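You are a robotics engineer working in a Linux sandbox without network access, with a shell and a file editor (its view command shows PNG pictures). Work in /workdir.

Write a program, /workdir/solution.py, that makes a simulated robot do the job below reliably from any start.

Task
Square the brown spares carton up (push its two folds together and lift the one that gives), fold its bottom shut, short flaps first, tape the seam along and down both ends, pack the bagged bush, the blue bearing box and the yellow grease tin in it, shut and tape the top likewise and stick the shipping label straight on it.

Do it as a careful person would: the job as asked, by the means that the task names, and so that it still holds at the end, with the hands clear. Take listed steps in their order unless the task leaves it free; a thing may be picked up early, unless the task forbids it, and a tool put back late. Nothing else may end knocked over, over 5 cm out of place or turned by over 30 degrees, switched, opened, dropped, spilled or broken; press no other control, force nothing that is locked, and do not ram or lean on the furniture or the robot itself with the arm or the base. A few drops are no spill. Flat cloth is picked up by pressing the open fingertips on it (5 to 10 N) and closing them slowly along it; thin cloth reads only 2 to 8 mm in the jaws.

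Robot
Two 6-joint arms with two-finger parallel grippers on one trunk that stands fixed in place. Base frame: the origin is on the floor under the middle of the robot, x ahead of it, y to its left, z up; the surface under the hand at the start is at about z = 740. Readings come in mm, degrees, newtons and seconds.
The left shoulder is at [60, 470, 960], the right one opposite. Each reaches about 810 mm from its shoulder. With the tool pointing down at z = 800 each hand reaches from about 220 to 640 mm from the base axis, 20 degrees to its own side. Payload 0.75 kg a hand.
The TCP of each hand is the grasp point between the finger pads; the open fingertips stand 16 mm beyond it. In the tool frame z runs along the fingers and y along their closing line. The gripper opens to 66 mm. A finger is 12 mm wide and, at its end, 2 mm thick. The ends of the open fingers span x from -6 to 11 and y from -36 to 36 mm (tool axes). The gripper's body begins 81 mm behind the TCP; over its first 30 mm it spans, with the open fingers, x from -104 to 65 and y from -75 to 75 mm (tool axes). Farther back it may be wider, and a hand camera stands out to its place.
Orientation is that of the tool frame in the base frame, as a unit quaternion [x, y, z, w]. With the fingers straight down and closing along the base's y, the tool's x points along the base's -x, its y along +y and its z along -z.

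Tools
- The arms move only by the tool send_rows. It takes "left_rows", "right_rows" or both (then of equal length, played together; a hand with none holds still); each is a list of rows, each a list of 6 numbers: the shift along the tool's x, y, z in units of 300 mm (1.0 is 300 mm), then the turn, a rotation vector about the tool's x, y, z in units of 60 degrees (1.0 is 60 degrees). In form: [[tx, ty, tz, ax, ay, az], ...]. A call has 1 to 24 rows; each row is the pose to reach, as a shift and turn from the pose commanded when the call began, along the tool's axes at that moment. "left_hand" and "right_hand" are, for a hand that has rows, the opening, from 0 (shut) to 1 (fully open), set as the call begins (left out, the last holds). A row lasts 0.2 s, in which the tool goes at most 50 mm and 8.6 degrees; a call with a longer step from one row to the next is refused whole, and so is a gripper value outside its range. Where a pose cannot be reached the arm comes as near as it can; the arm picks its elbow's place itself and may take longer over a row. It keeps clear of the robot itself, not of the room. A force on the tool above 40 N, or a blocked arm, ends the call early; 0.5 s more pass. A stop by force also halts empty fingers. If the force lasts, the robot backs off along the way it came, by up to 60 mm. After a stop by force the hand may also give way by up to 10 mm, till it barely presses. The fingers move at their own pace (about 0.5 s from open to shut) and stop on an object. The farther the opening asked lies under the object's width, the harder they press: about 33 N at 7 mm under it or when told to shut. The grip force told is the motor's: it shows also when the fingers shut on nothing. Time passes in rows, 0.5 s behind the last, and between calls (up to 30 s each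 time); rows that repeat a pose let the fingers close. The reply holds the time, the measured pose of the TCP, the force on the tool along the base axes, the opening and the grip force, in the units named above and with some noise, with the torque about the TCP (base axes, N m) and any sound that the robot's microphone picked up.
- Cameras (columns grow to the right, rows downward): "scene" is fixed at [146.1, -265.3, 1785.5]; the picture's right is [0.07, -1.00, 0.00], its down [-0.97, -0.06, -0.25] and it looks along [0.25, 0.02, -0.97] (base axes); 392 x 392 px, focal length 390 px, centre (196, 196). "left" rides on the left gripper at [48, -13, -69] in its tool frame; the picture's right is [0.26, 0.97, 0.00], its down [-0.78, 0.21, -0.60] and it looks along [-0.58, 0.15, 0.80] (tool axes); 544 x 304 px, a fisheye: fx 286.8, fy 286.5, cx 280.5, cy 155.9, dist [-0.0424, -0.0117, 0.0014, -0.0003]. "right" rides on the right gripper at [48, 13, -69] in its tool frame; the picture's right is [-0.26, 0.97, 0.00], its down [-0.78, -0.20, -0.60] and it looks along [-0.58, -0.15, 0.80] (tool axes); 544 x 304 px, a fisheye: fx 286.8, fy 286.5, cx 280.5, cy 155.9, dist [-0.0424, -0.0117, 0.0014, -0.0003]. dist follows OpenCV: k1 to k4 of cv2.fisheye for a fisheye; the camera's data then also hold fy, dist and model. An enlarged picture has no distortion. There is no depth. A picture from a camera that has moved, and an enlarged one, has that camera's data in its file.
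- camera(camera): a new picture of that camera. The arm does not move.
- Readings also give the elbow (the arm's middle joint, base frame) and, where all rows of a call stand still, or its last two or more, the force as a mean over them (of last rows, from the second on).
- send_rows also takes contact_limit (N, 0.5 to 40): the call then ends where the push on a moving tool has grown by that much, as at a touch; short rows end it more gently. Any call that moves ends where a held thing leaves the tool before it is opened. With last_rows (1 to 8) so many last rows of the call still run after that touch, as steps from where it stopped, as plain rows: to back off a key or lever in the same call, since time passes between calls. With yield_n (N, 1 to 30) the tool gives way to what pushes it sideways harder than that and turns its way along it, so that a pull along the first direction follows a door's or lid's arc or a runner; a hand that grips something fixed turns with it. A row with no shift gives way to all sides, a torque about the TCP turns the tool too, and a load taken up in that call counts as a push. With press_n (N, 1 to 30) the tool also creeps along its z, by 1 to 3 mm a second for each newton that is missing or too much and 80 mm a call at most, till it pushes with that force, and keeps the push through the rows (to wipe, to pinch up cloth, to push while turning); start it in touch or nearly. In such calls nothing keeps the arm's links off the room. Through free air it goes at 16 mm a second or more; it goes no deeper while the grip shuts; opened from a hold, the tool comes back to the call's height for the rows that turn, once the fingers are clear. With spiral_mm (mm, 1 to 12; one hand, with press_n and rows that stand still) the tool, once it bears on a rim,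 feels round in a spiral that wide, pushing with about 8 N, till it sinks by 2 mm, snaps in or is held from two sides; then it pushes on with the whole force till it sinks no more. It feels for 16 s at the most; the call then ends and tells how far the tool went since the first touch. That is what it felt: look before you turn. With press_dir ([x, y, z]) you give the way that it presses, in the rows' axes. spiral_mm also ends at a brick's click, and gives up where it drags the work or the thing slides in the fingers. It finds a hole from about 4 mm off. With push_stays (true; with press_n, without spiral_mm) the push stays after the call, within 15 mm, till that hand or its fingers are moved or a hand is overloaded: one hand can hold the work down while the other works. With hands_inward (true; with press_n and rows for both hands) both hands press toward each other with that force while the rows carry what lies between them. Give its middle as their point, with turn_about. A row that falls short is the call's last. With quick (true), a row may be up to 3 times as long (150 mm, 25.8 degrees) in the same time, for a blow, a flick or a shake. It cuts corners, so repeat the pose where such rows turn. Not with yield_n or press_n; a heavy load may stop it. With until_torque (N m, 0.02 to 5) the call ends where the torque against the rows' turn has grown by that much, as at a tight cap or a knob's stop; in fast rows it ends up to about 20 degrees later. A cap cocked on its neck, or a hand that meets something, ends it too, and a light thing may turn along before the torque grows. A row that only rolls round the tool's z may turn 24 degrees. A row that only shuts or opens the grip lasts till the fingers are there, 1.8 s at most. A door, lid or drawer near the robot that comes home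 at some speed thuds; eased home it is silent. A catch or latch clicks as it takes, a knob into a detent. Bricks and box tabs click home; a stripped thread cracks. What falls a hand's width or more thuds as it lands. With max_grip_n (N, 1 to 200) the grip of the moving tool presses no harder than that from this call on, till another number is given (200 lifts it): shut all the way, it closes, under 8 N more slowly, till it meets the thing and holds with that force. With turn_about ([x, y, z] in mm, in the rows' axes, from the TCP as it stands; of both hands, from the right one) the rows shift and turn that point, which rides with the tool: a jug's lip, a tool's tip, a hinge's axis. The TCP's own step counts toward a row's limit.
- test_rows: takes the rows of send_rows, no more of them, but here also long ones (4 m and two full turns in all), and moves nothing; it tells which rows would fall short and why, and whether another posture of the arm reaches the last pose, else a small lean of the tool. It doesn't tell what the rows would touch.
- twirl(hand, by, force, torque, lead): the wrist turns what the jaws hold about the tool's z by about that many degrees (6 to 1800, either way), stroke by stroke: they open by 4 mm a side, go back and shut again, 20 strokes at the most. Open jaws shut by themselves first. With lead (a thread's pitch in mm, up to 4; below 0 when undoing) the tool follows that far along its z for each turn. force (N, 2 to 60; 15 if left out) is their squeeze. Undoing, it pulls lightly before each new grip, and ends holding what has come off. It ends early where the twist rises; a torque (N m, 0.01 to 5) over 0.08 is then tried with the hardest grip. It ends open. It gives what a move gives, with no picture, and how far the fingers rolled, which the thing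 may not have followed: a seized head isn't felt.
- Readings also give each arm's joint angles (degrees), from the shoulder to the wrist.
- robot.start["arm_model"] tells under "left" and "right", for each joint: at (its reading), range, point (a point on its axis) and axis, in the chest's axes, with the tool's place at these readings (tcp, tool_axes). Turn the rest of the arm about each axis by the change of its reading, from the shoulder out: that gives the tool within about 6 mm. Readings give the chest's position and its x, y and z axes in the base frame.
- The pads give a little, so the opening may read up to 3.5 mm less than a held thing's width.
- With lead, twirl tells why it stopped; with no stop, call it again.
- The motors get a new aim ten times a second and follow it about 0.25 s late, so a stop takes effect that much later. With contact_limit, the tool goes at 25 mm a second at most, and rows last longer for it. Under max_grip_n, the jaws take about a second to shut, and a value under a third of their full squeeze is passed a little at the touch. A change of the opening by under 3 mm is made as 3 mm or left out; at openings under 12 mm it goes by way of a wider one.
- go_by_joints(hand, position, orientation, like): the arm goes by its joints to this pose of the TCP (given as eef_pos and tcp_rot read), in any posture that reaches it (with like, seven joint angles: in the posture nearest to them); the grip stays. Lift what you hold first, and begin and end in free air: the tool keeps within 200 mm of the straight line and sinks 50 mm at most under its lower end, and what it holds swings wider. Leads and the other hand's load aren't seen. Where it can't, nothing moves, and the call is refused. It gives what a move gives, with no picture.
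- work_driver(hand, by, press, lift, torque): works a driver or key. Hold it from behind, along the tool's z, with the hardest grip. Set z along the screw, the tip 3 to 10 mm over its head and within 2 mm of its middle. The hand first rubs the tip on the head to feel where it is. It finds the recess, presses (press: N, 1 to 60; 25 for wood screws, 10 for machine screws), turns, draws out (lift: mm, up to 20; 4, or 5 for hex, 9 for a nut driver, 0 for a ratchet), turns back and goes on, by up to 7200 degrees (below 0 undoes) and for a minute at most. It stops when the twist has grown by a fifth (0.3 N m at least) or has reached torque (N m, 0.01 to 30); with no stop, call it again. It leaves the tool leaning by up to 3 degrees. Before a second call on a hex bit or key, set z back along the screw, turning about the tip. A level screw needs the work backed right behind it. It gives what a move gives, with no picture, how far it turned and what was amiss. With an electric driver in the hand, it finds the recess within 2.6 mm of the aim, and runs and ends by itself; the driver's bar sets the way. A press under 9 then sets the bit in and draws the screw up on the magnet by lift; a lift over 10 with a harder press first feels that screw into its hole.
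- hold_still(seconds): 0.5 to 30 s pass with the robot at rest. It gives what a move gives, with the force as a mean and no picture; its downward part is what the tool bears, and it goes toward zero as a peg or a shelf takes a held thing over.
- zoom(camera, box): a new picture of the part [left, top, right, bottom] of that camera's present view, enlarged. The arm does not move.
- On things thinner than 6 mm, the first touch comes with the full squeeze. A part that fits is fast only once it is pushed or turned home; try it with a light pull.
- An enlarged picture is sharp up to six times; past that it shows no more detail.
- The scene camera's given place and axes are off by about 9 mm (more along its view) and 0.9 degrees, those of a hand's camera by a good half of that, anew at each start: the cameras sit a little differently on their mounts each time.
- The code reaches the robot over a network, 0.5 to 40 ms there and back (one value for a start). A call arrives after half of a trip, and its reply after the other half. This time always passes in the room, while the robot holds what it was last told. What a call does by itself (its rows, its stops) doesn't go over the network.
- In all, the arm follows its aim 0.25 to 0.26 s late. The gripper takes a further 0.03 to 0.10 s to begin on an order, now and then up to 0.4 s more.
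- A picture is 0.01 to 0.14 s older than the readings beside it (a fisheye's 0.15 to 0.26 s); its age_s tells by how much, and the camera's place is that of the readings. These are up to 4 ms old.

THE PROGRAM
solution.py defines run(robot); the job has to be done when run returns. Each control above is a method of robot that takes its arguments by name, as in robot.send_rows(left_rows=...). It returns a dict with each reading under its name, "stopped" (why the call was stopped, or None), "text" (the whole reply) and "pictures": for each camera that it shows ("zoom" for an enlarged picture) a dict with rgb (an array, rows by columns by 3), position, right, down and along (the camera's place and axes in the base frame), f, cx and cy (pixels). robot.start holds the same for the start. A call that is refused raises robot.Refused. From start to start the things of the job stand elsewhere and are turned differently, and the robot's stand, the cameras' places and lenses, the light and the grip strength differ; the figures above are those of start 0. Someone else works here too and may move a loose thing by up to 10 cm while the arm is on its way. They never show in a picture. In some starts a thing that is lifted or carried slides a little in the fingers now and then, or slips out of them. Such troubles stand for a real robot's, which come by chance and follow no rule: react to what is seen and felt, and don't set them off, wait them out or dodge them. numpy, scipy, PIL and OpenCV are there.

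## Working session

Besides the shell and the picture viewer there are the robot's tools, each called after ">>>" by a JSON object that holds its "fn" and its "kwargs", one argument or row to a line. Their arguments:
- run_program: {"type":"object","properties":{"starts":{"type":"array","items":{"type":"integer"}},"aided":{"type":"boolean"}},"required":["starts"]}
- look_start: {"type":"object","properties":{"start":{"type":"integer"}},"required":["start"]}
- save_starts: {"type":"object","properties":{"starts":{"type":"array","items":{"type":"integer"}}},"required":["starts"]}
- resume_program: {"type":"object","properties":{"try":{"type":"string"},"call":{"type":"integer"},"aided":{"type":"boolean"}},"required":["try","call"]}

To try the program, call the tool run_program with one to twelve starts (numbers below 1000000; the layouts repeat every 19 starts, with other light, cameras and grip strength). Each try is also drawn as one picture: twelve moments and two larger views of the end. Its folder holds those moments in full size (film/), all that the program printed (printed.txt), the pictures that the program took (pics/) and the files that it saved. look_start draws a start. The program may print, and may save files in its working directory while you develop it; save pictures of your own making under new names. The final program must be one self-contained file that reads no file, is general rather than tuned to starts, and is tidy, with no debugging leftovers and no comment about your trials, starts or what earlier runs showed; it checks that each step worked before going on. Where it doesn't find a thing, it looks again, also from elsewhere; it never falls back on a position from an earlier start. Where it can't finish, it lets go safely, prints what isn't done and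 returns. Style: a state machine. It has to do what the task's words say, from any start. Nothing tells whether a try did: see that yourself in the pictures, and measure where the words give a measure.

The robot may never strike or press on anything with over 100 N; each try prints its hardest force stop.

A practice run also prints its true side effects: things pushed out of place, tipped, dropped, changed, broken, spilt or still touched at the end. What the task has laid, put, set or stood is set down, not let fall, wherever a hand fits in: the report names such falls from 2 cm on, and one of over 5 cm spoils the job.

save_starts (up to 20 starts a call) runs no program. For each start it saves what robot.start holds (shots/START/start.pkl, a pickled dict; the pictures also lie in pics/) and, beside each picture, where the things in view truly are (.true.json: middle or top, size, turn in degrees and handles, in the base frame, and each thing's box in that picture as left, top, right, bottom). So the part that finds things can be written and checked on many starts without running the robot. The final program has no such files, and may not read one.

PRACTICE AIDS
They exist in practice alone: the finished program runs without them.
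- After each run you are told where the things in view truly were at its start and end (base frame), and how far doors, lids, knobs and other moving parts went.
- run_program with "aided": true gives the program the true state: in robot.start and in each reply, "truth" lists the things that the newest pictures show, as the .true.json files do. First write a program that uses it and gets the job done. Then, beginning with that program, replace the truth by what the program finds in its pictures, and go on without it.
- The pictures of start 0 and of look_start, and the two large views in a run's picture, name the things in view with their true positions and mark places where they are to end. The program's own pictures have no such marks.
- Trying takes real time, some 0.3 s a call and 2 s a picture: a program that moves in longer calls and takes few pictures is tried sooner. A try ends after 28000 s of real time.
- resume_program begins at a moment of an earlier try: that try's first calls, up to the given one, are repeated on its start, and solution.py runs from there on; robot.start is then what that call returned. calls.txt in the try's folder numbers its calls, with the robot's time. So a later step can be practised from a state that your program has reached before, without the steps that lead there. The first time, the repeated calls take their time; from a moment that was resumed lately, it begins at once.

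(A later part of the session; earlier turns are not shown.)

```bash
cd /workdir && ls && ls dev && wc -l dev/*.py && cat dev/p1_geo.py dev/p2_arm.py
```

```text
__pycache__
dev
pics
runs
shots
solution.py
start0
tmp
base.py
cache.py
e1.py
e2.py
e3.py
harness.py
lib.py
mk.sh
mont.py
old
p1_geo.py
p2_arm.py
p3_see.py
p4_cal.py
rep.sh
t1.py
t2.py
t3.py
t4.py
t5.py
t6.py
vis.py
  207 dev/base.py
    8 dev/cache.py
    5 dev/e1.py
   29 dev/e2.py
   41 dev/e3.py
   74 dev/harness.py
   26 dev/lib.py
   19 dev/mont.py
   82 dev/p1_geo.py
  234 dev/p2_arm.py
  146 dev/p3_see.py
  145 dev/p4_cal.py
    8 dev/t1.py
   16 dev/t2.py
   15 dev/t3.py
   19 dev/t4.py
   14 dev/t5.py
   38 dev/t6.py
   54 dev/vis.py
 1180 total
import cv2
import numpy as np
from numpy.linalg import inv, norm
from scipy import ndimage
from scipy.optimize import least_squares
from scipy.spatial.transform import Rotation

# ---------------------------------------------------------------- geometry (mm, degrees, 4x4 poses)

HANDS = ('left', 'right')
TABLE = 740.0


def V(*a):
    return np.array(a, float)


X, Y, Z = np.eye(3)


def unit(v):
    return np.asarray(v, float) / norm(v)


def sin(a):
    return np.sin(np.radians(a))


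def cos(a):
    return np.cos(np.radians(a))


def wrap(a, period=360):
    return (a + period / 2) % period - period / 2


def bearing(v):
    return np.degrees(np.arctan2(v[1], v[0]))


def shift(x=0.0, y=0.0, z=0.0):
    T = np.eye(4)
    T[:3, 3] = x, y, z
    return T


def turn(x=0.0, y=0.0, z=0.0):
    T = np.eye(4)
    T[:3, :3] = cv2.Rodrigues(np.radians(V(x, y, z)))[0]
    return T


def small(v):
    return shift(*v[:3]) @ turn(*v[3:6])


def rotvec(R):
    return np.degrees(Rotation.from_matrix(R[:3, :3]).as_rotvec())


def local(A, B):
    """Shift and turn from pose A to pose B along A's axes."""
    D = inv(A) @ B
    return np.r_[D[:3, 3], rotvec(D)]


def apply(T, points):
    return np.asarray(points, float) @ T[:3, :3].T + T[:3, 3]


def facing(point, z, y):
    """Pose at the point with this z axis and its y axis as near to y as can be."""
    T = shift(*point)
    z = unit(z)
    x = unit(np.cross(y, z))
    T[:3, :3] = np.column_stack([x, np.cross(z, x), z])
    return T


DOWN = turn(y=180)
TIP = shift(z=-16)  # from the fingertips to the TCP


# ---------------------------------------------------------------- arms

SHOULDER = {'left': V(60, 470, 960), 'right': V(60, -470, 960)}
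SIGN = {'left': -1, 'right': 1}
UPPER, ELBOW_OFFSET, FORE, WRIST = 305.9, 11.23, 300.0, 199.7
LIMITS = V([-175, 175], [-104, 70], [2, 178], [-175, 175], [-105, 126], [-175, 175])
FRICTION = V(0.08, 0.74, 0.42, 0.16, 0.2, 0.16)  # degrees by which a joint trails its command
STIFFNESS = V(84, 280, 230, 60, 96, 12)  # N m per radian


class Trouble(Exception):
    """A step did not work out."""


def links(hand, q):
    """Poses of the shoulder, the elbow, the forearm's end, the wrist and the TCP."""
    s = SIGN[hand]
    shoulder = shift(*SHOULDER[hand]) @ turn(z=s * q[0])
    elbow = shoulder @ turn(y=q[1] + ELBOW_OFFSET) @ shift(z=UPPER) @ turn(y=q[2] - ELBOW_OFFSET)
    fore = elbow @ shift(z=FORE) @ turn(z=s * q[3])
    wrist = fore @ turn(y=q[4])
    return shoulder, elbow, fore, wrist, wrist @ turn(z=s * q[5]) @ shift(z=WRIST)


def forward(hand, q):
    return links(hand, q)[-1]


def inverse(hand, T):
    """Both elbow-up joint solutions for a TCP pose; none where it is out of reach."""
    s = SIGN[hand]
    w = T[:3, 3] - T[:3, 2] * WRIST - SHOULDER[hand]
    d = norm(w)
    if not 30 < d < UPPER + FORE - 0.5:
        return []
    azimuth, polar = bearing(w), bearing([w[2], norm(w[:2])])
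    q2 = polar - np.degrees(np.arccos((UPPER ** 2 + d * d - FORE ** 2) / (2 * UPPER * d))) - ELBOW_OFFSET
    pitch = polar + np.degrees(np.arccos((FORE ** 2 + d * d - UPPER ** 2) / (2 * FORE * d)))
    M = (turn(z=azimuth) @ turn(y=pitch)).T @ T
    q4, q5, q6 = bearing(M[:2, 2]), np.degrees(np.arccos(np.clip(M[2, 2], -1, 1))), bearing([-M[2, 0], M[2, 1]])
    return [V(s * azimuth, q2, pitch - q2, wrap(s * q4 + flip), bend, wrap(s * q6 + flip))
            for flip, bend in ((0, q5), (180, -q5))]


def margin(q):
    return np.minimum(q - LIMITS[:, 0], LIMITS[:, 1] - q).min()


def jacobian(hand, q):
    """TCP motion (m, rad; base axes) for each joint's motion (rad)."""
    shoulder, elbow, fore, wrist, tool = links(hand, q)
    s = SIGN[hand]
    axes = np.array([s * Z, shoulder[:3, 1], elbow[:3, 1], s * fore[:3, 2], fore[:3, 1], s * tool[:3, 2]])
    pivots = np.array([T[:3, 3] for T in (shoulder, shoulder, elbow, fore, fore, fore)])
    return np.hstack([np.cross(axes, tool[:3, 3] - pivots) / 1000, axes]).T


def sag(q):
    """Degrees by which the joints sink under the arm's own weight."""
    upper, fore, tool = sin(q[1] + ELBOW_OFFSET), sin(q[1] + q[2]), forward('right', np.r_[0, q[1:]])[0, 2]
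    return V(0, 1.1 * upper + 0.42 * fore + 0.4 * tool, 0.38 * fore + 0.35 * tool, 0, 0, 0)


class Arm:
    """One arm: its calibration, where it is, where it should be and what it was told."""

    def __init__(self, hand):
        self.hand = hand
        self.offset = np.zeros(6)  # true minus read joint angles
        self.base = np.zeros(3)  # true minus given place of the shoulder
        self.mount = np.zeros(6)  # true against given place of the camera
        self.read = self.goal = self.sent = None
        self.way = np.zeros(6)  # side of the friction on which each joint lies
        self.trim = np.zeros(6)
        self.push = np.zeros(6)  # force and torque that the tool should exert

    @property
    def pose(self):
        return shift(*self.base) @ forward(self.hand, self.read + self.offset)

    @property
    def aim(self):
        return shift(*self.base) @ forward(self.hand, self.goal + self.offset)

    def solve(self, T, near=None, room=1.5):
        found = [q - self.offset for q in inverse(self.hand, shift(*-self.base) @ T)]
        if near is not None:
            found.sort(key=lambda q: np.abs(q - near).sum())
        return found[0] if found and margin(found[0]) > room else None

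    def command(self, q, push):
        """The joint command that brings the soft arm to q while it exerts this push."""
        self.way = np.clip(self.way + 2 * (q - self.goal), -1, 1)
        self.goal, self.push = q, push
        bend = np.degrees(jacobian(self.hand, q).T @ push / STIFFNESS)
        sent = q - sag(q) + self.way * FRICTION + self.trim + bend
        return np.clip(sent, LIMITS[:, 0] + 0.3, LIMITS[:, 1] - 0.3)

    def rest(self):
        """After a stop the robot takes the measured pose as its command."""
        self.goal, self.sent = self.read.copy(), self.read.copy()
        self.way, self.trim, self.push = np.zeros((3, 6))


class Rig:
    """The robot, moved and read in calibrated poses."""

    def __init__(self, robot):
        self.robot = robot
        self.reading = {}
        self.arm = {hand: Arm(hand) for hand in HANDS}
        self.scene_mount = np.zeros(6)
        self.scene_given = dict(robot.start['pictures']['scene'], rgb=None)
        self.note(robot.start)
        for arm in self.arm.values():
            arm.rest()

    def note(self, reply):
        self.reading.update({k: v for k, v in reply.items() if k.startswith(HANDS)})
        for hand, arm in self.arm.items():
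            arm.read = np.delete(V(*self.reading[hand + '_joint angles']), 2)
        return reply

    def pose(self, hand):
        return self.arm[hand].pose

    def aim(self, hand):
        return self.arm[hand].aim

    def force(self, hand):
        return V(*self.reading[hand + '_force'])

    def width(self, hand):
        return self.reading[hand + '_grip_width']

    def move(self, ways, step=40, swing=7, **options):
        """Go straight through each hand's poses; returns why the robot stopped, or None."""
        ways = {hand: list(np.reshape(way, (-1, 4, 4))) for hand, way in ways.items()}
        count = max(map(len, ways.values()))
        ways = {hand: [self.aim(hand)] + way + way[-1:] * (count - len(way)) for hand, way in ways.items()}
        paths = {hand: [self.arm[hand].goal] for hand in ways}
        for i in range(count):
            legs = {hand: local(way[i], way[i + 1]) for hand, way in ways.items()}
            rows = int(max(max(norm(leg[:3]) / step, norm(leg[3:]) / swing) for leg in legs.values())) + 1
            for hand, leg in legs.items():
                for j in range(1, rows + 1):
                    T = ways[hand][i] @ small(leg * j / rows)
                    q = self.arm[hand].solve(T, paths[hand][-1])
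                    if q is None:
                        raise Trouble(f'the {hand} hand cannot reach {T[:3, 3].round()}')
                    paths[hand].append(q)
        return self.play({hand: path[1:] for hand, path in paths.items()}, **options)

    def play(self, paths, push=None, grip=None, **options):
        """Play joint paths; the pushes change evenly on the way, the grips at its start."""
        count = len(next(iter(paths.values())))
        joints = {}
        for hand, path in paths.items():
            arm = self.arm[hand]
            end = np.r_[push[hand], 0, 0, 0][:6] if hand in (push or {}) else arm.push
            pushes = np.linspace(arm.push, end, count + 1)[1:]
            joints[hand] = [arm.sent] + [arm.command(q, w) for q, w in zip(path, pushes)]
        rows = []
        for i in range(count):
            legs = [local(forward(hand, q[i]), forward(hand, q[i + 1])) for hand, q in joints.items()]
            parts = int(max(max(norm(leg[:3]) / 47, norm(leg[3:]) / 8.2) for leg in legs)) + 1
            rows += [{hand: q[i] + (q[i + 1] - q[i]) * (j + 1) / parts for hand, q in joints.items()}
                     for j in range(parts)]
        options.update({hand + '_hand': float(np.clip(mm / 66, 0, 1)) for hand, mm in (grip or {}).items()})
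        for first in range(0, len(rows), 24):
            part = rows[first:first + 24]
            for hand in paths:
                start = forward(hand, self.arm[hand].sent)
                options[hand + '_rows'] = [(local(start, forward(hand, row[hand])) / np.repeat([300, 60], 3)).tolist()
                                           for row in part]
                self.arm[hand].sent = part[-1][hand]
            stopped = self.note(self.robot.send_rows(**options))['stopped']
            if stopped:
                for hand in paths:
                    self.arm[hand].rest()
                return stopped
        return None

    def stay(self, hands, rows=3, **options):
        return self.play({hand: [self.arm[hand].goal] * rows for hand in hands}, **options)

    def grip(self, openings, rows=4, **options):
        return self.stay(openings, rows, grip=openings, **options)

    def jump(self, hand, T, near=None):
        """Go by the joints through free air."""
        arm = self.arm[hand]
        q = arm.solve(T, near)
        if q is None:
            raise Trouble(f'the {hand} hand cannot reach {T[:3, 3].round()}')
        arm.trim = np.zeros(6)
        sent = arm.command(q, np.zeros(6))
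        told = forward(hand, sent)
        try:
            reply = self.robot.go_by_joints(hand=hand, position=told[:3, 3].tolist(),
                                            orientation=Rotation.from_matrix(told[:3, :3]).as_quat().tolist(),
                                            like=np.insert(sent, 2, 0).tolist())
        except self.robot.Refused as refusal:
            arm.goal = arm.read.copy()
            raise Trouble(f'the {hand} arm has no free way: {refusal}')
        arm.sent = sent
        if self.note(reply)['stopped']:
            arm.rest()
            raise Trouble(f'the {hand} arm was stopped: {reply["stopped"]}')

    def picture(self, camera, data):
        view = View(data)
        if camera == 'scene':
            seat = View(self.scene_given).pose
            view.pose = seat @ small(self.scene_mount) @ inv(seat) @ view.pose
        else:
            arm = self.arm[camera]
            view.on_tool = inv(forward(camera, arm.read)) @ view.pose
            view.joints = arm.read
            view.pose = arm.pose @ remount(view.on_tool, arm.mount)
        return view

    def see(self, camera):
        return self.picture(camera, self.note(self.robot.camera(camera=camera))['pictures'][camera])

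    def look(self, point, size):
        """An enlarged scene picture of about this many mm round a point."""
        whole = self.picture('scene', self.scene_given)
        half = min(size / 2 * whole.f[0] / norm(point - whole.pose[:3, 3]), whole.centre.min() - 1)
        u = np.clip(whole.project(point), half, 2 * whole.centre - half)
        reply = self.robot.zoom(camera='scene', box=np.r_[u - half, u + half].tolist())
        return self.picture('scene', reply['pictures']['zoom'])
```

```bash
cd /workdir && cat dev/p3_see.py dev/p4_cal.py
```

```text
# ---------------------------------------------------------------- pictures

LENS = {hand: facing(V(47.8, 12.8 * s, -69.4), V(-0.578, -0.153 * s, 0.802), V(-0.775, -0.206 * s, -0.597))
        for hand, s in SIGN.items()}


def remount(on_tool, mount):
    return shift(*(on_tool[:3, 3] + mount[:3])) @ turn(*mount[3:]) @ shift(*-on_tool[:3, 3]) @ on_tool


def opened(mask, size=3):
    return cv2.morphologyEx(mask.astype(np.uint8), cv2.MORPH_OPEN, np.ones((size, size), np.uint8)) > 0


def grown(mask, size):
    return cv2.dilate(mask.astype(np.uint8), np.ones((size, size), np.uint8)) > 0


def crossings(score, where, most):
    """Some of the sub-pixel places at which the score changes its sign."""
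    found = []
    for axis in (0, 1):
        after = np.roll(score, -1, axis)
        hit = where & (score * after < 0)
        hit[-1, :] = hit[:, -1] = False
        y, x = np.nonzero(hit)
        t = score[hit] / (score[hit] - after[hit])
        found.append(np.c_[x + t * axis, y + t * (1 - axis)] + 0.5)
    return np.random.default_rng(0).permutation(np.vstack(found))[:most]


class View:
    """A picture with its camera."""

    def __init__(self, data):
        self.rgb = data['rgb']
        self.pose = shift(*data['position'])
        self.pose[:3, :3] = Rotation.from_matrix(np.column_stack([data[k] for k in ('right', 'down', 'along')])).as_matrix()
        self.f = V(data['f'], data.get('fy', data['f']))
        self.centre = V(data['cx'], data['cy'])
        self.dist = data.get('dist')

    def bend(self, angle):
        return 1 + sum(k * angle ** (2 * i + 2) for i, k in enumerate(self.dist))

    def project(self, points):
        p = apply(inv(self.pose), points)
        if self.dist is None:
            return self.centre + self.f * p[..., :2] / p[..., 2:]
        r = norm(p[..., :2], axis=-1, keepdims=True) + 1e-9
        angle = np.arctan2(r, p[..., 2:])
        return self.centre + self.f * p[..., :2] / r * angle * self.bend(angle)

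    def rays(self, pixels):
        """Unit directions of pixels in the camera's own axes."""
        xy = (np.asarray(pixels, float) - self.centre) / self.f
        r = norm(xy, axis=-1, keepdims=True) + 1e-9
        angle = np.arctan(r)
        if self.dist is not None:
            for _ in range(9):
                angle = r / self.bend(np.minimum(angle, 1.4))
        return np.concatenate([xy / r * np.sin(angle), np.cos(angle)], -1)

    def on_level(self, pixels, z):
        d = self.rays(pixels) @ self.pose[:3, :3].T
        return self.pose[:3, 3] + d * (z - self.pose[2, 3]) / d[..., 2:]

    def colours(self):
        """Smoothed picture, its log ratios of red and of blue to green, and its green."""
        image = cv2.GaussianBlur(self.rgb.astype(np.float32), (0, 0), 0.7) + 2
        return image, np.log(image[..., 0] / image[..., 1]), np.log(image[..., 2] / image[..., 1]), image[..., 1]

    def card_and_mat(self):
        _, red, blue, level = self.colours()
        card = (red > 0.08) & (red < 0.45) & (blue < -0.22) & (blue > -0.68) & (level > 50)
        mat = (red < -0.17) & (blue < -0.05) & (blue > -0.5) & (level > 35)
        return opened(card), opened(mat)

    def card_outline(self, most=400):
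        """Rays to the places where card meets the green mat."""
        card, mat = self.card_and_mat()
        image = self.colours()[0]
        return self.rays(crossings(image[..., 0] - 0.97 * image[..., 1], grown(card, 7) & grown(mat, 7), most))


def outside(rays, quads):
    """Angle by which each ray from the origin misses the union of the quads; below 0 inside."""
    normals = np.cross(quads, np.roll(quads, -1, 1))
    normals /= norm(normals, axis=2, keepdims=True) + 1e-12
    middle = quads.mean(1)
    middle /= norm(middle, axis=1, keepdims=True)
    normals *= -np.sign(np.einsum('qed,qd->qe', normals, middle))[..., None]
    by_edges = (rays @ normals.reshape(-1, 3).T).reshape(len(rays), len(quads), 4).max(2)
    spread = np.arccos(np.einsum('qed,qd->qe', quads / norm(quads, axis=2, keepdims=True), middle).min(1).clip(-1, 1))
    return np.maximum(by_edges, np.arccos((rays @ middle.T).clip(-1, 1)) - spread).min(1)


def slopes(function, x, step=1e-3):
    value = function(x)
    return value, np.column_stack([(function(x + d) - value) / step for d in step * np.eye(len(x))])


def robust_fit(misses, spread, widest=16.0):
    """Parameters of about this spread that make most misses (px) vanish; their covariance; the share that fits."""
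    x, spread = np.zeros(len(spread)), np.asarray(spread, float)
    for scale in np.geomspace(widest, 0.5, 6):
        for _ in range(6):
            e, J = slopes(lambda v: misses(v * spread), x)
            weight = 60 / max(len(e), 1) / (scale ** 2 + e ** 2)
            H = J.T @ (J * weight[:, None]) + np.eye(len(x))
            change = np.linalg.solve(H, J.T @ (weight * e) + x)
            x = x - change
            if np.abs(J @ change).max(initial=0) < 0.15 * scale:
                break
    return x * spread, inv(H) * np.outer(spread, spread), np.sum(np.abs(e) < 1.2) / max(len(e), 1)


# ---------------------------------------------------------------- the carton's shape

LENGTH, WIDTH, CARD, FLAP = 240.0, 170.0, 3.7, 86.0
HALF_HEIGHT = (46.8, 50.8)  # of the short and of the long walls


def panels(angle=90.0, top=(0, 0, 0, 0), bottom=(0, 0, 0, 0)):
    """Both faces of all walls and flaps: x runs along the seam, z to the top; sides left, back, right, front."""
    across = WIDTH * V(-cos(angle), sin(angle), 0)
    corners = [X * LENGTH / 2 * i + across / 2 * j for i, j in ((1, -1), (1, 1), (-1, 1), (-1, -1))]
    quads = []
    for side in range(4):
        a, b = corners[side], corners[(side + 1) % 4]
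        along = unit(b - a)
        out, up = V(along[1], -along[0], 0), Z * HALF_HEIGHT[side % 2]
        for face in (0, CARD):
            quads.append(np.array([a - up, b - up, b + up, a + up]) + out * face)
            for end, fold in ((1, top[side]), (-1, bottom[side])):
                hinge = end * up + out * CARD / 2 + (out * cos(fold) + end * Z * sin(fold)) * (face - CARD / 2)
                p, q, reach = a + 3 * along + hinge, b - 3 * along + hinge, FLAP * (end * Z * cos(fold) - out * sin(fold))
                quads.append([p, q, q + reach, p + reach])
    return np.array(quads)


def lying(x, y, yaw, angle):
    """Pose of the carton that lies on its front wall, whose middle is at x, y; yaw is the way to its top."""
    return shift(x, y, TABLE + CARD) @ turn(z=yaw) @ facing((0, 0, 0), X, Z) @ shift(*V(-cos(angle), sin(angle), 0) * WIDTH / 2)


# ---------------------------------------------------------------- calibration on the flat carton

FLAT = 2.0  # the flat carton's corner angle
FINGER = V([8, 33, 16], [-2, 33, 16], [-13, 33, -24], [18, 50, -24])  # outline of an open finger's end


def flat_carton(view):
    """Where the flat carton lies in a picture from above: x, y and yaw as in lying()."""
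    card = view.card_and_mat()[0]
    labels, count = ndimage.label(grown(card, 3))
    if not count:
        return None
    rows, columns = np.nonzero(card & (labels == np.bincount(labels[card]).argmax()))
    points = view.on_level(np.c_[columns, rows] + 0.5, TABLE + 9)[:, :2]
    middle, size, yaw = cv2.minAreaRect(points.astype(np.float32))
    yaw = wrap(yaw + 90 * (size[0] > size[1]), 180)
    if abs(max(size) - LENGTH - WIDTH) > 35 or abs(min(size) - 2 * (FLAP + HALF_HEIGHT[1])) > 30:
        return None
    guess = V(middle[0] - sin(yaw) * WIDTH / 2, middle[1] + cos(yaw) * WIDTH / 2, yaw)
    rays, shape = view.card_outline(), panels(FLAT)
    change, _, share = robust_fit(lambda v: outside(rays, apply(inv(view.pose) @ lying(*guess + v, FLAT), shape))
                                  * view.f[0], (10, 10, 3))
    return guess + change


def camera_by_carton(view, carton):
    """The camera's pose that explains the flat carton's outline, and its covariance; None if none does."""
    rays, quads = view.card_outline(), apply(carton, panels(FLAT))
    change, cover, share = robust_fit(lambda v: outside(rays, apply(inv(view.pose @ small(v)), quads)) * view.f[0],
                                      (25, 25, 25, 4, 4, 4), 30)
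    return (view.pose @ small(change), cover) if share > 0.65 and len(rays) > 150 else None


def fingertip_rays(views):
    """Rays to the middle of each open fingertip, from pictures that show them against changing things."""
    view = views[0]
    level = cv2.GaussianBlur(np.percentile([v.rgb.max(2) for v in views], 75, axis=0).astype(np.float32), (0, 0), 0.6)
    low, high = cv2.erode(level, np.ones((5, 5))), cv2.dilate(level, np.ones((5, 5)))
    rays = view.rays(crossings(level - (low + high) / 2, (high > 1.7 * low) & (high > low + 30), 9000))
    found = []
    for side in (1, -1):
        quad = apply(inv(view.on_tool), FINGER * V(1, side, 1))
        change = np.zeros(3)
        for cone, widest in ((11, 12), (6, 2)):
            near = rays[rays @ unit(quad[:2].mean(0) + change) > cos(cone)]
            step, _, share = robust_fit(lambda v: outside(near, quad[None] + change + v) * view.f[0], (4, 4, 2), widest)
            change = change + step
        if share > 0.6:
            found.append((FINGER[:2].mean(0) * V(1, side, 1), unit(quad[:2].mean(0) + change)))
    return found


def adjust(rig, place, scene, sights, tips):
    """Fit the arms' errors, the cameras' mounts and the carton's place to all that was seen; returns that place."""
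    arm_spread = [1.5, 1, 1, 4, 3, 3, 3, 3, 3, 0.35, 0.35, 0.35, 4, 4, 3]
    spread = V(*arm_spread, *arm_spread, 12, 12, 15, 1, 1, 1, 30, 30, 3)
    whiten = {}
    for hand in HANDS:
        for i, (view, _, cover) in enumerate(sights[hand]):
            play = slopes(lambda d: local(view.pose, forward(hand, view.joints + d) @ view.on_tool), np.zeros(6))[1]
            whiten[hand, i] = inv(np.linalg.cholesky(cover + 0.04 * play @ play.T + np.diag([1, 1, 1, .01, .01, .01])))
    seat = View(rig.scene_given).pose

    def misses(v):
        x = v * spread
        moved = lying(*place + x[36:], FLAT) @ inv(lying(*place, FLAT))
        out = [v, np.linalg.solve(np.linalg.cholesky(scene[2]),
                                  local(moved @ scene[1], seat @ small(x[30:36]) @ inv(seat) @ scene[0]))]
        for hand, errors in zip(HANDS, x[:30].reshape(2, -1)):
            offset, mount, base = np.split(errors, [6, 12])
            for i, (view, seen, _) in enumerate(sights[hand]):
                lens = remount(view.on_tool, mount)
                expected = shift(*base) @ forward(hand, view.joints + offset) @ lens
                out.append(whiten[hand, i] @ local(moved @ seen, expected))
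            out += [(unit(apply(inv(remount(LENS[hand], mount)), point)) - ray) / 0.005 for point, ray in tips[hand]]
        return np.concatenate(out)

    fit = least_squares(misses, np.zeros(len(spread)), loss='soft_l1', f_scale=2, ftol=1e-3)
    x = fit.x * spread
    for hand, errors in zip(HANDS, x[:30].reshape(2, -1)):
        rig.arm[hand].offset, rig.arm[hand].mount, rig.arm[hand].base = np.split(errors, [6, 12])
    rig.scene_mount = x[30:36]
    return place + x[36:], fit.cost


def viewpoints(arm, target, count=7):
    """Poses in widely different postures from which the hand's camera sees the target."""
    chance, found = np.random.default_rng(0), []
    for _ in range(2000):
        lean, side, roll, distance = chance.uniform([0, 0, -130, 280], [65, 360, 130, 520])
        T = turn(lean * cos(side), lean * sin(side)) @ turn(z=roll) @ DOWN
        sight = T[:3, :3] @ unit(LENS[arm.hand][:3, 2] + V(0.25, 0, 0.1))
        T[:3, 3] = target - sight * distance - apply(T, LENS[arm.hand][:3, 3])
        q = arm.solve(T, room=8)
        if q is not None and sight[2] < -0.5 and q[4] > 15 and T[2, 3] > 910 and 250 < T[0, 3] < 500:
            wrist = links(arm.hand, q)[2][:3, 3]
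            if wrist[2] > 1030 and wrist[0] > 200:
                found.append((q, T, distance))
    found = [c[:2] for c in sorted(found, key=lambda c: c[2])[:35]]
    chosen = found[:1]
    while 0 < len(chosen) < min(count, len(found)):
        chosen.append(max(found, key=lambda c: min(norm((c[0] - q) * V(2, 2, 2, 1, 1, 0.5)) for q, _ in chosen)))
    return [T for _, T in sorted(chosen, key=lambda c: c[0][5])]


PARK = {'left': shift(280, 470, 1050) @ DOWN, 'right': shift(170, -720, 1050) @ DOWN}


def calibrate(rig):
    """Learn how the arms and cameras truly sit; returns the flat carton's place."""
    for arm in rig.arm.values():
        arm.offset, arm.mount, arm.base = np.zeros(6), np.zeros(6), np.zeros(3)
    rig.scene_mount = np.zeros(6)
    for hand in HANDS:
        rig.jump(hand, PARK[hand])
    place = flat_carton(rig.see('scene'))
    if place is None:
        raise Trouble('the flat carton is not in view')
    middle = lying(*place, FLAT)[:3, 3]
    view = rig.look(middle, 600)
    place = flat_carton(view)
    scene = place is not None and camera_by_carton(view, lying(*place, FLAT))
    if not scene:
        raise Trouble('the carton does not look flat')
    sights, tips = {}, {}
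    for hand in HANDS:
        views = []
        for T in viewpoints(rig.arm[hand], middle):
            rig.jump(hand, T)
            rig.stay([hand], 1)
            views.append(rig.see(hand))
        rig.jump(hand, PARK[hand])
        fits = [camera_by_carton(v, lying(*place, FLAT)) for v in views]
        sights[hand] = [(v, *fit) for v, fit in zip(views, fits) if fit]
        if len(sights[hand]) < 5:
            raise Trouble(f'the {hand} camera did not make out the carton')
        tips[hand] = fingertip_rays(views)
    again = outside(rig.look(middle, 600).card_outline(), apply(inv(scene[0]) @ lying(*place, FLAT), panels(FLAT)))
    if np.mean(np.abs(again) < 0.002) < 0.6:
        raise Trouble('the carton was moved')
    place, cost = adjust(rig, place, (view.pose, *scene), sights, tips)
    say('CAL', place, 'cost', round(cost), [(len(sights[h]), len(tips[h])) for h in HANDS], *[np.r_[a.offset, a.base, a.mount[:3]] for a in rig.arm.values()])  # DEV
    return place
```

```bash
cd /workdir && cat dev/harness.py dev/mk.sh dev/lib.py dev/rep.sh dev/mont.py dev/e3.py dev/t3.py; cat dev/cache.py | head -30
```

```text
# ================= DEV HARNESS
import pickle, base64, traceback, time
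np.set_printoptions(precision=1, suppress=True, linewidth=250)
LOG=open('log.txt','w')
def say(*a): print(*a,file=LOG,flush=True)
class Spy:
    def __init__(s,robot,n=0): s.r=robot; s.n=n; s.start=robot.start; s.Refused=robot.Refused; s.truth={t['name']:t for t in robot.start.get('truth') or []}; s.fresh=[]; s.raw=[]; s.t=0
    def __getattr__(s,k):
        f=getattr(s.r,k)
        def call(**kw):
            s.n+=1
            r=f(**kw); s.t=r.get('t',s.t); s.text=r.get('text')
            if r.get('truth'): s.fresh=r['truth']; s.truth.update({t['name']:t for t in r['truth']})
            if r.get('stopped'): say('  STOP #%d'%s.n,r['stopped'][:160])
            for key in r:
                if 'sound' in key and r[key]: say('  SOUND #%d'%s.n,r[key])
            return r
        return call
def pack(o):
    if isinstance(o,(Arm,View)): return ('@',type(o).__name__,pack(o.__dict__))
    if isinstance(o,dict): return {k:pack(v) for k,v in o.items() if k not in('robot','rig')}
    return o
def unpack(o):
    if isinstance(o,tuple) and len(o)==3 and isinstance(o[0],str) and o[0]=='@':
        x=globals()[o[1]].__new__(globals()[o[1]]); x.__dict__.update(unpack(o[2])); return x
    if isinstance(o,dict): return {k:unpack(v) for k,v in o.items()}
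    return o
def save(g,name,state=None):
    pickle.dump((g.robot.n,pack(g.__dict__),pack(state)),open('ck_'+name+'.pkl','wb')); say('CHECKPOINT',name,'call',g.robot.n,'t',g.robot.t)
def begin(robot):
    """returns rig, state (None when starting afresh)"""
    if CK:
        here=V(*robot.start['left_eef_pos'],*robot.start['right_eef_pos'])
        cks=[pickle.loads(base64.b64decode(c)) for c in CK]
        far=lambda c:norm(V(*c[1]['reading']['left_eef_pos'],*c[1]['reading']['right_eef_pos'])-here)
        c=min(cks,key=far)
        if far(c)<5:
            g=Rig.__new__(Rig); g.__dict__.update(unpack(c[1])); g.robot=Spy(robot,c[0]); return g,unpack(c[2])
    return Rig(Spy(robot)),None
def calibrated(g):
    """calibration, from the cache where this start is known"""
    here=V(*g.robot.start['left_eef_pos'],*g.robot.start['right_eef_pos'])
    for sig,S,arms,sm,place in pickle.loads(base64.b64decode(KNOWN)):
        if norm(sig-here)<1:
            for h in HANDS: g.arm[h].offset,g.arm[h].mount,g.arm[h].base=arms[h]
            g.scene_mount=sm; g.S=S; return place
    g.S=None; place=calibrate(g)
    pickle.dump((here,{h:(a.offset,a.mount,a.base) for h,a in g.arm.items()},g.scene_mount,place),open('cal.pkl','wb'))
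    return place
def show(g,tag='',hands=HANDS):
    for h in hands:
        P,A=g.pose(h),g.aim(h)
        say(f'#{g.robot.n} {tag} {h[0]} p',P[:3,3].round().astype(int),'e',P[:3,3]-A[:3,3],rotvec(P@inv(A)),'F',g.force(h).round().astype(int),'w',g.width(h),'q',g.arm[h].read.round().astype(int))
def keep(v,name):
    cv2.imwrite(name+'.png',v.rgb[:,:,::-1]); pickle.dump(pack(v),open(name+'.pkl','wb')); return v
def tr(g,tag=''):
    out=[]
    for t in sorted(g.robot.fresh,key=lambda t:t['name']):
        n=t['name'].replace('brown spares ','').replace('carton ','')
        if 'now' in t: out.append(''.join(w[0] for w in n.split())+f"={t['now']:.0f}")
        elif n in('carton',) or 'tape' in n: out.append(f"{n}@{V(*t['centre']).astype(int)} y{t.get('yaw')} t{t.get('tilt')}")
    say('   TRUTH',tag,' '.join(out))
def run(robot):
    try: main(*begin(robot))
    except Exception: say(traceback.format_exc()); print('EXC')
def gaze(h,target,direction,dist,y):
    """pose whose camera looks at target along direction"""
    c=LENS[h]; T=facing((0,0,0),direction,y)@inv(facing((0,0,0),c[:3,2],Y))
    T[:3,3]=V(*target)-unit(direction)*dist-T[:3,:3]@c[:3,3]; return T
def zoomat(g,h,point,size):
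    v=g.see(h); u=v.project(point); k=min(size/2*v.f[0]/norm(point-v.pose[:3,3]),150)
    u=np.clip(u,k,V(544,304)-k)
    return g.picture(h,g.robot.zoom(camera=h,box=np.r_[u-k,u+k].tolist())['pictures']['zoom'])
#!/bin/bash
# mk.sh exp.py [checkpoint.pkl ...]
cd /workdir; cat dev/p[0-9]_*.py dev/harness.py > solution.py; X=$1; shift
echo "CK=[" >> solution.py; for c in "$@"; do echo "'$(base64 -w0 $c)'," >> solution.py; done; echo "]" >> solution.py
python3 dev/cache.py >> solution.py; cat $X >> solution.py; python3 -m py_compile solution.py
import glob,pickle,json,time,os,sys
for f in sorted(glob.glob('/workdir/dev/p[0-9]_*.py')): exec(compile(open(f).read(),f,'exec'))
np.set_printoptions(precision=1, suppress=True, linewidth=200)
say=print
h_=open('/workdir/dev/harness.py').read(); exec(h_[h_.index('def pack'):h_.index('def save')])
def load(f): return unpack(pickle.load(open(f,'rb')))
def truth(s):
    T={}
    for c in ('left','right','scene'): T.update({t['name']:t for t in json.load(open(f'/workdir/shots/{s}/pics/000_{c}.true.json'))['things']})
    return T
def trueplace(T):
    for n,off in (('left wall',V(0,35)),('back wall',V(0,-170))):
        t=T.get('brown spares carton '+n)
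        if t:
            yaw=bearing(-V(*t['axis'])); return V(*(V(*t['centre'][:2])-turn(z=yaw)[:2,:2]@off),yaw)
def ortho(v,z,x0,x1,y0,y1,k=3,T=np.eye(4)):
    xs=np.arange(x0,x1,1/k); ys=np.arange(y1,y0,-1/k)
    P=np.stack([*np.meshgrid(xs,ys),np.full((len(ys),len(xs)),z)],-1)
    u=v.project(apply(T,P)).astype(np.float32)-0.5
    im=cv2.remap(v.rgb[:,:,::-1],u[...,0],u[...,1],cv2.INTER_CUBIC).copy()
    for x in range(int(np.ceil(x0/20))*20,x1,20):
        cv2.line(im,(int((x-x0)*k),0),(int((x-x0)*k),8),(255,255,255)); cv2.putText(im,str(x),(int((x-x0)*k)-10,20),0,0.33,(255,255,255))
        for y in range(int(np.ceil(y0/20))*20,y1,20):
            cv2.circle(im,(int((x-x0)*k),int((y1-y)*k)),1,(255,255,255),-1)
    for y in range(int(np.ceil(y0/20))*20,y1,20): cv2.putText(im,str(y),(0,int((y1-y)*k)+4),0,0.33,(255,255,255))
    return im
#!/bin/bash
cd /workdir; N=$(ls runs | tail -1 | cut -c1-3); date; for R in runs/${N}_*; do echo == $R; cat $R/log.txt | cut -c1-${CUT:-220}; done; [ -n "$1" ] && python3 dev/mont.py last "$@"
import sys,cv2,numpy as np,glob,os
# usage: mont.py run cols width names...
key=sorted(os.listdir('/workdir/runs'))[-1][:3] if sys.argv[1]=='last' else sys.argv[1]
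runs=sorted(glob.glob('/workdir/runs/'+key)) or sorted(glob.glob('/workdir/runs/'+key+'*'))
cols=int(sys.argv[2]); W=int(sys.argv[3])
fs=[]
for run in runs:
    for n in sys.argv[4:]: fs+=sorted(glob.glob(run+'/'+n+'.png'),key=lambda f:[int(t) if t.isdigit() else t for t in __import__('re').split(r'(\d+)',f)])
ims=[]
for f in fs:
    im=cv2.imread(f); im=cv2.resize(im,(W,int(im.shape[0]*W/im.shape[1])),interpolation=cv2.INTER_CUBIC if W>im.shape[1] else cv2.INTER_AREA)
    cv2.putText(im,(f.split('start')[-1].split('/')[0]+':' if len(runs)>1 else '')+os.path.basename(f)[:-4],(4,16),0,0.55,(255,0,255),2); ims.append(im)
rows=[]
for i in range(0,len(ims),cols):
    r=ims[i:i+cols]; H=max(x.shape[0] for x in r)
    r=[np.vstack([x,np.zeros((H-x.shape[0],W,3),np.uint8)]) for x in r]
    while len(r)<cols: r.append(np.zeros((H,W,3),np.uint8))
    rows.append(np.hstack(r))
cv2.imwrite('/workdir/tmp/a.png',np.vstack(rows)); print(run,len(fs))
def phi(g,F,name=None):
    v=g.look(F[:3,3]+V(0,-40,60),560); t={t['name']:t for t in g.robot.fresh}
    if name: keep(v,name)
    l=t.get('brown spares carton left wall'); b=t.get('brown spares carton back wall')
    return (l and (l['now'],l['centre']), b and (b['now'],b['centre']))
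def main(g,st):
    x,y,yaw=calibrated(g); F=shift(x,y,TABLE)@turn(z=yaw)
    if g.S==7:
        for h in HANDS: g.jump(h,PARK[h])
        keep(g.look(V(449,-566,780),380),'gs')
        for i,(t,d,dist) in enumerate((((449,-566,790),(0.3,0,-1),330),((560,-540,790),(0.2,0,-1),200),((380,-590,790),(0.3,0,-1),220),((420,-570,770),(0.45,-0.6,-0.8),300))):
            g.jump('right',gaze('right',t,d,dist,Y)); g.stay(['right'],1); keep(g.see('right'),f'g{i}')
        say(g.robot.truth['red tape gun']); return
    def L(y,z,a): return F@shift(0,y,z)@turn(x=-a)@turn(z=-90)@DOWN@shift(x=2)@TIP
    def R(y,z,a): return F@shift(0,y,z)@turn(x=a)@turn(z=90)@DOWN@shift(x=2)@TIP
    def corner(h): return apply(inv(F)@g.pose(h),V(-2,0,16))
    def st(tag,*a): say('  ',tag,corner('left'),corner('right'),g.force('left').round(),g.force('right').round(),*a)
    g.jump('left',L(140,150,20)); g.jump('right',R(-310,150,0))
    g.move({'left':L(130,30,22),'right':R(-302,30,0)},grip={'left':36,'right':36})
    yA=120; aL=23; aR=0 if g.S==13 else 20
    g.move({'left':L(yA+5,10*sin(aL)+10,aL),'right':R(yA-424,10,aR)})
    g.move({'left':L(yA+5,10*sin(aL)-2,aL),'right':R(yA-424,10*sin(aR)+2,aR)},step=4); zl=corner('left')[2]; zr=10*sin(aR)+2
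    g.move({'left':L(yA+5,zl-1,aL),'right':R(yA-399,zr,aR)},step=4,push={'left':V(0,0,-6)}); st('contact')
    yA=corner('left')[1]; yC=corner('right')[1]
    g.move({'left':[L(yA,zl-1,aL)]*4,'right':R(yC,zr,aR)},push={'left':V(0,-8,-6),'right':V(0,8,0)})
    def arc(p,a,more=0): return R(yC+170*(1-cos(p))-more,zr+170*(sin(p)-sin(2))+more,a)
    g.move({'left':L(yA,zl-1,aL),'right':R(yC+3,zr+60,aR)},step=6); st('lifted')
    for Fq in (12,15,18,21,24,27):
        g.stay(HANDS,2,push={'left':V(0,-Fq,-6),'right':V(0,Fq,-Fq*0.15)}); st(Fq)
        if corner('left')[1]-corner('right')[1]<yA-yC-11: break
    g.move({'left':[L(yA,zl-1,aL)]*2,'right':arc(25,aR)},push={'left':V(0,-5,-6),'right':V(0,5,-1)}); st('25',phi(g,F,'a25'))
    for p0,p1 in ((25,45),(45,68)):
        g.move({'left':L(yA,zl-1,aL),'right':[arc(p,aR) for p in np.linspace(p0,p1,6)[1:]]},step=15,push={'left':V(0,-4,-6),'right':V(0,4,-1.5)}); st(p1,phi(g,F,f'a{p1}'))
    g.move({'left':L(yA+5,zl+10,aL),'right':arc(68,aR)@shift(x=70)},push={'left':V(0,0,0),'right':V(0,0,0)},step=15); st('released',phi(g,F,'rel'))
    g.move({'left':L(yA+40,230,aL)})
    save(g,'rel',dict(F=F,yA=yA,yC=yC))
    for p1 in (80,95,110):
        def W(p,a=45): return R(yC+170+(-140*cos(p)),140*sin(p)+3,a)
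        g.move({'right':[W(45,45)]+[W(p) for p in np.linspace(45,p1,8)[1:]]},step=20); st(p1,phi(g,F,f'b{p1}'))
        g.move({'right':W(50)},step=20); st('rel',phi(g,F))
    save(g,'sq',dict(F=F,yA=yA,yC=yC))
exec(open('/workdir/dev/lib.py').read())
ROLLER=V(104,-60,0)
def grasp(tilt,flip=0): return shift(-85,-27,0)@turn(y=-tilt)@turn(z=flip)@DOWN
def gunat(p,lean):   # roller centre at p, nose down, blade side -y; lean>0: handle toward +y
    T=np.eye(4); T[:3,:3]=np.column_stack([-Z,-Y,-X]); return shift(*p)@turn(x=-lean)@T@shift(*-ROLLER)
for tilt,flip in ((25,0),(0,0),(25,180)):
  print('tilt',tilt,flip)
  for gx,gy,yaw in ((348,-599,13),(445,-677,24),(489,-577,-6),(349,-466,10),(460,-621,30)):
    T=shift(gx,gy,769)@turn(z=yaw)@shift(38,10)@grasp(tilt,flip); S=inverse('right',T); print('  pick',S[0].round(),links('right',S[0])[2][:3,3].round())
  for Xc,Yc in ((320,-250),(370,-150)):
   for top in (926,845):
    for dy,dz,lean in ((-135,-50,0),(0,12,0),(0,12,-20),(135,-60,20),(135,-60,45)):
      T=gunat((Xc,Yc+dy,top+dz),lean)@grasp(tilt,flip); S=inverse('right',T)
      print('  ',Xc,Yc,top,dy,lean,*([S[0].round(),S[1].round()[3:],links('right',S[0])[2][:3,3].round()] if S else ['NO']))
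  if tilt==25 and flip==0: pass
import glob,pickle,base64,numpy as np,os
K={}
for f in sorted(glob.glob('/workdir/runs/009_*/ck_cal.pkl')):
    S=int(f.split('start')[1].split('/')[0]); n,g,st=pickle.load(open(f,'rb')); s0=pickle.load(open(f'/workdir/shots/{S}/start.pkl','rb'))
    K[S]=(np.r_[s0['left_eef_pos'],s0['right_eef_pos']],S,{h:(a[2]['offset'],a[2]['mount'],a[2]['base']) for h,a in g['arm'].items()},g['scene_mount'],st['place'])
for f in sorted(glob.glob('/workdir/runs/*/cal.pkl')):
    S=int(f.split('start')[1].split('/')[0]); sig,a,sm,p=pickle.load(open(f,'rb')); K[S]=(sig,S,a,sm,p)
print("KNOWN='%s'"%base64.b64encode(pickle.dumps(list(K.values()))).decode())
```

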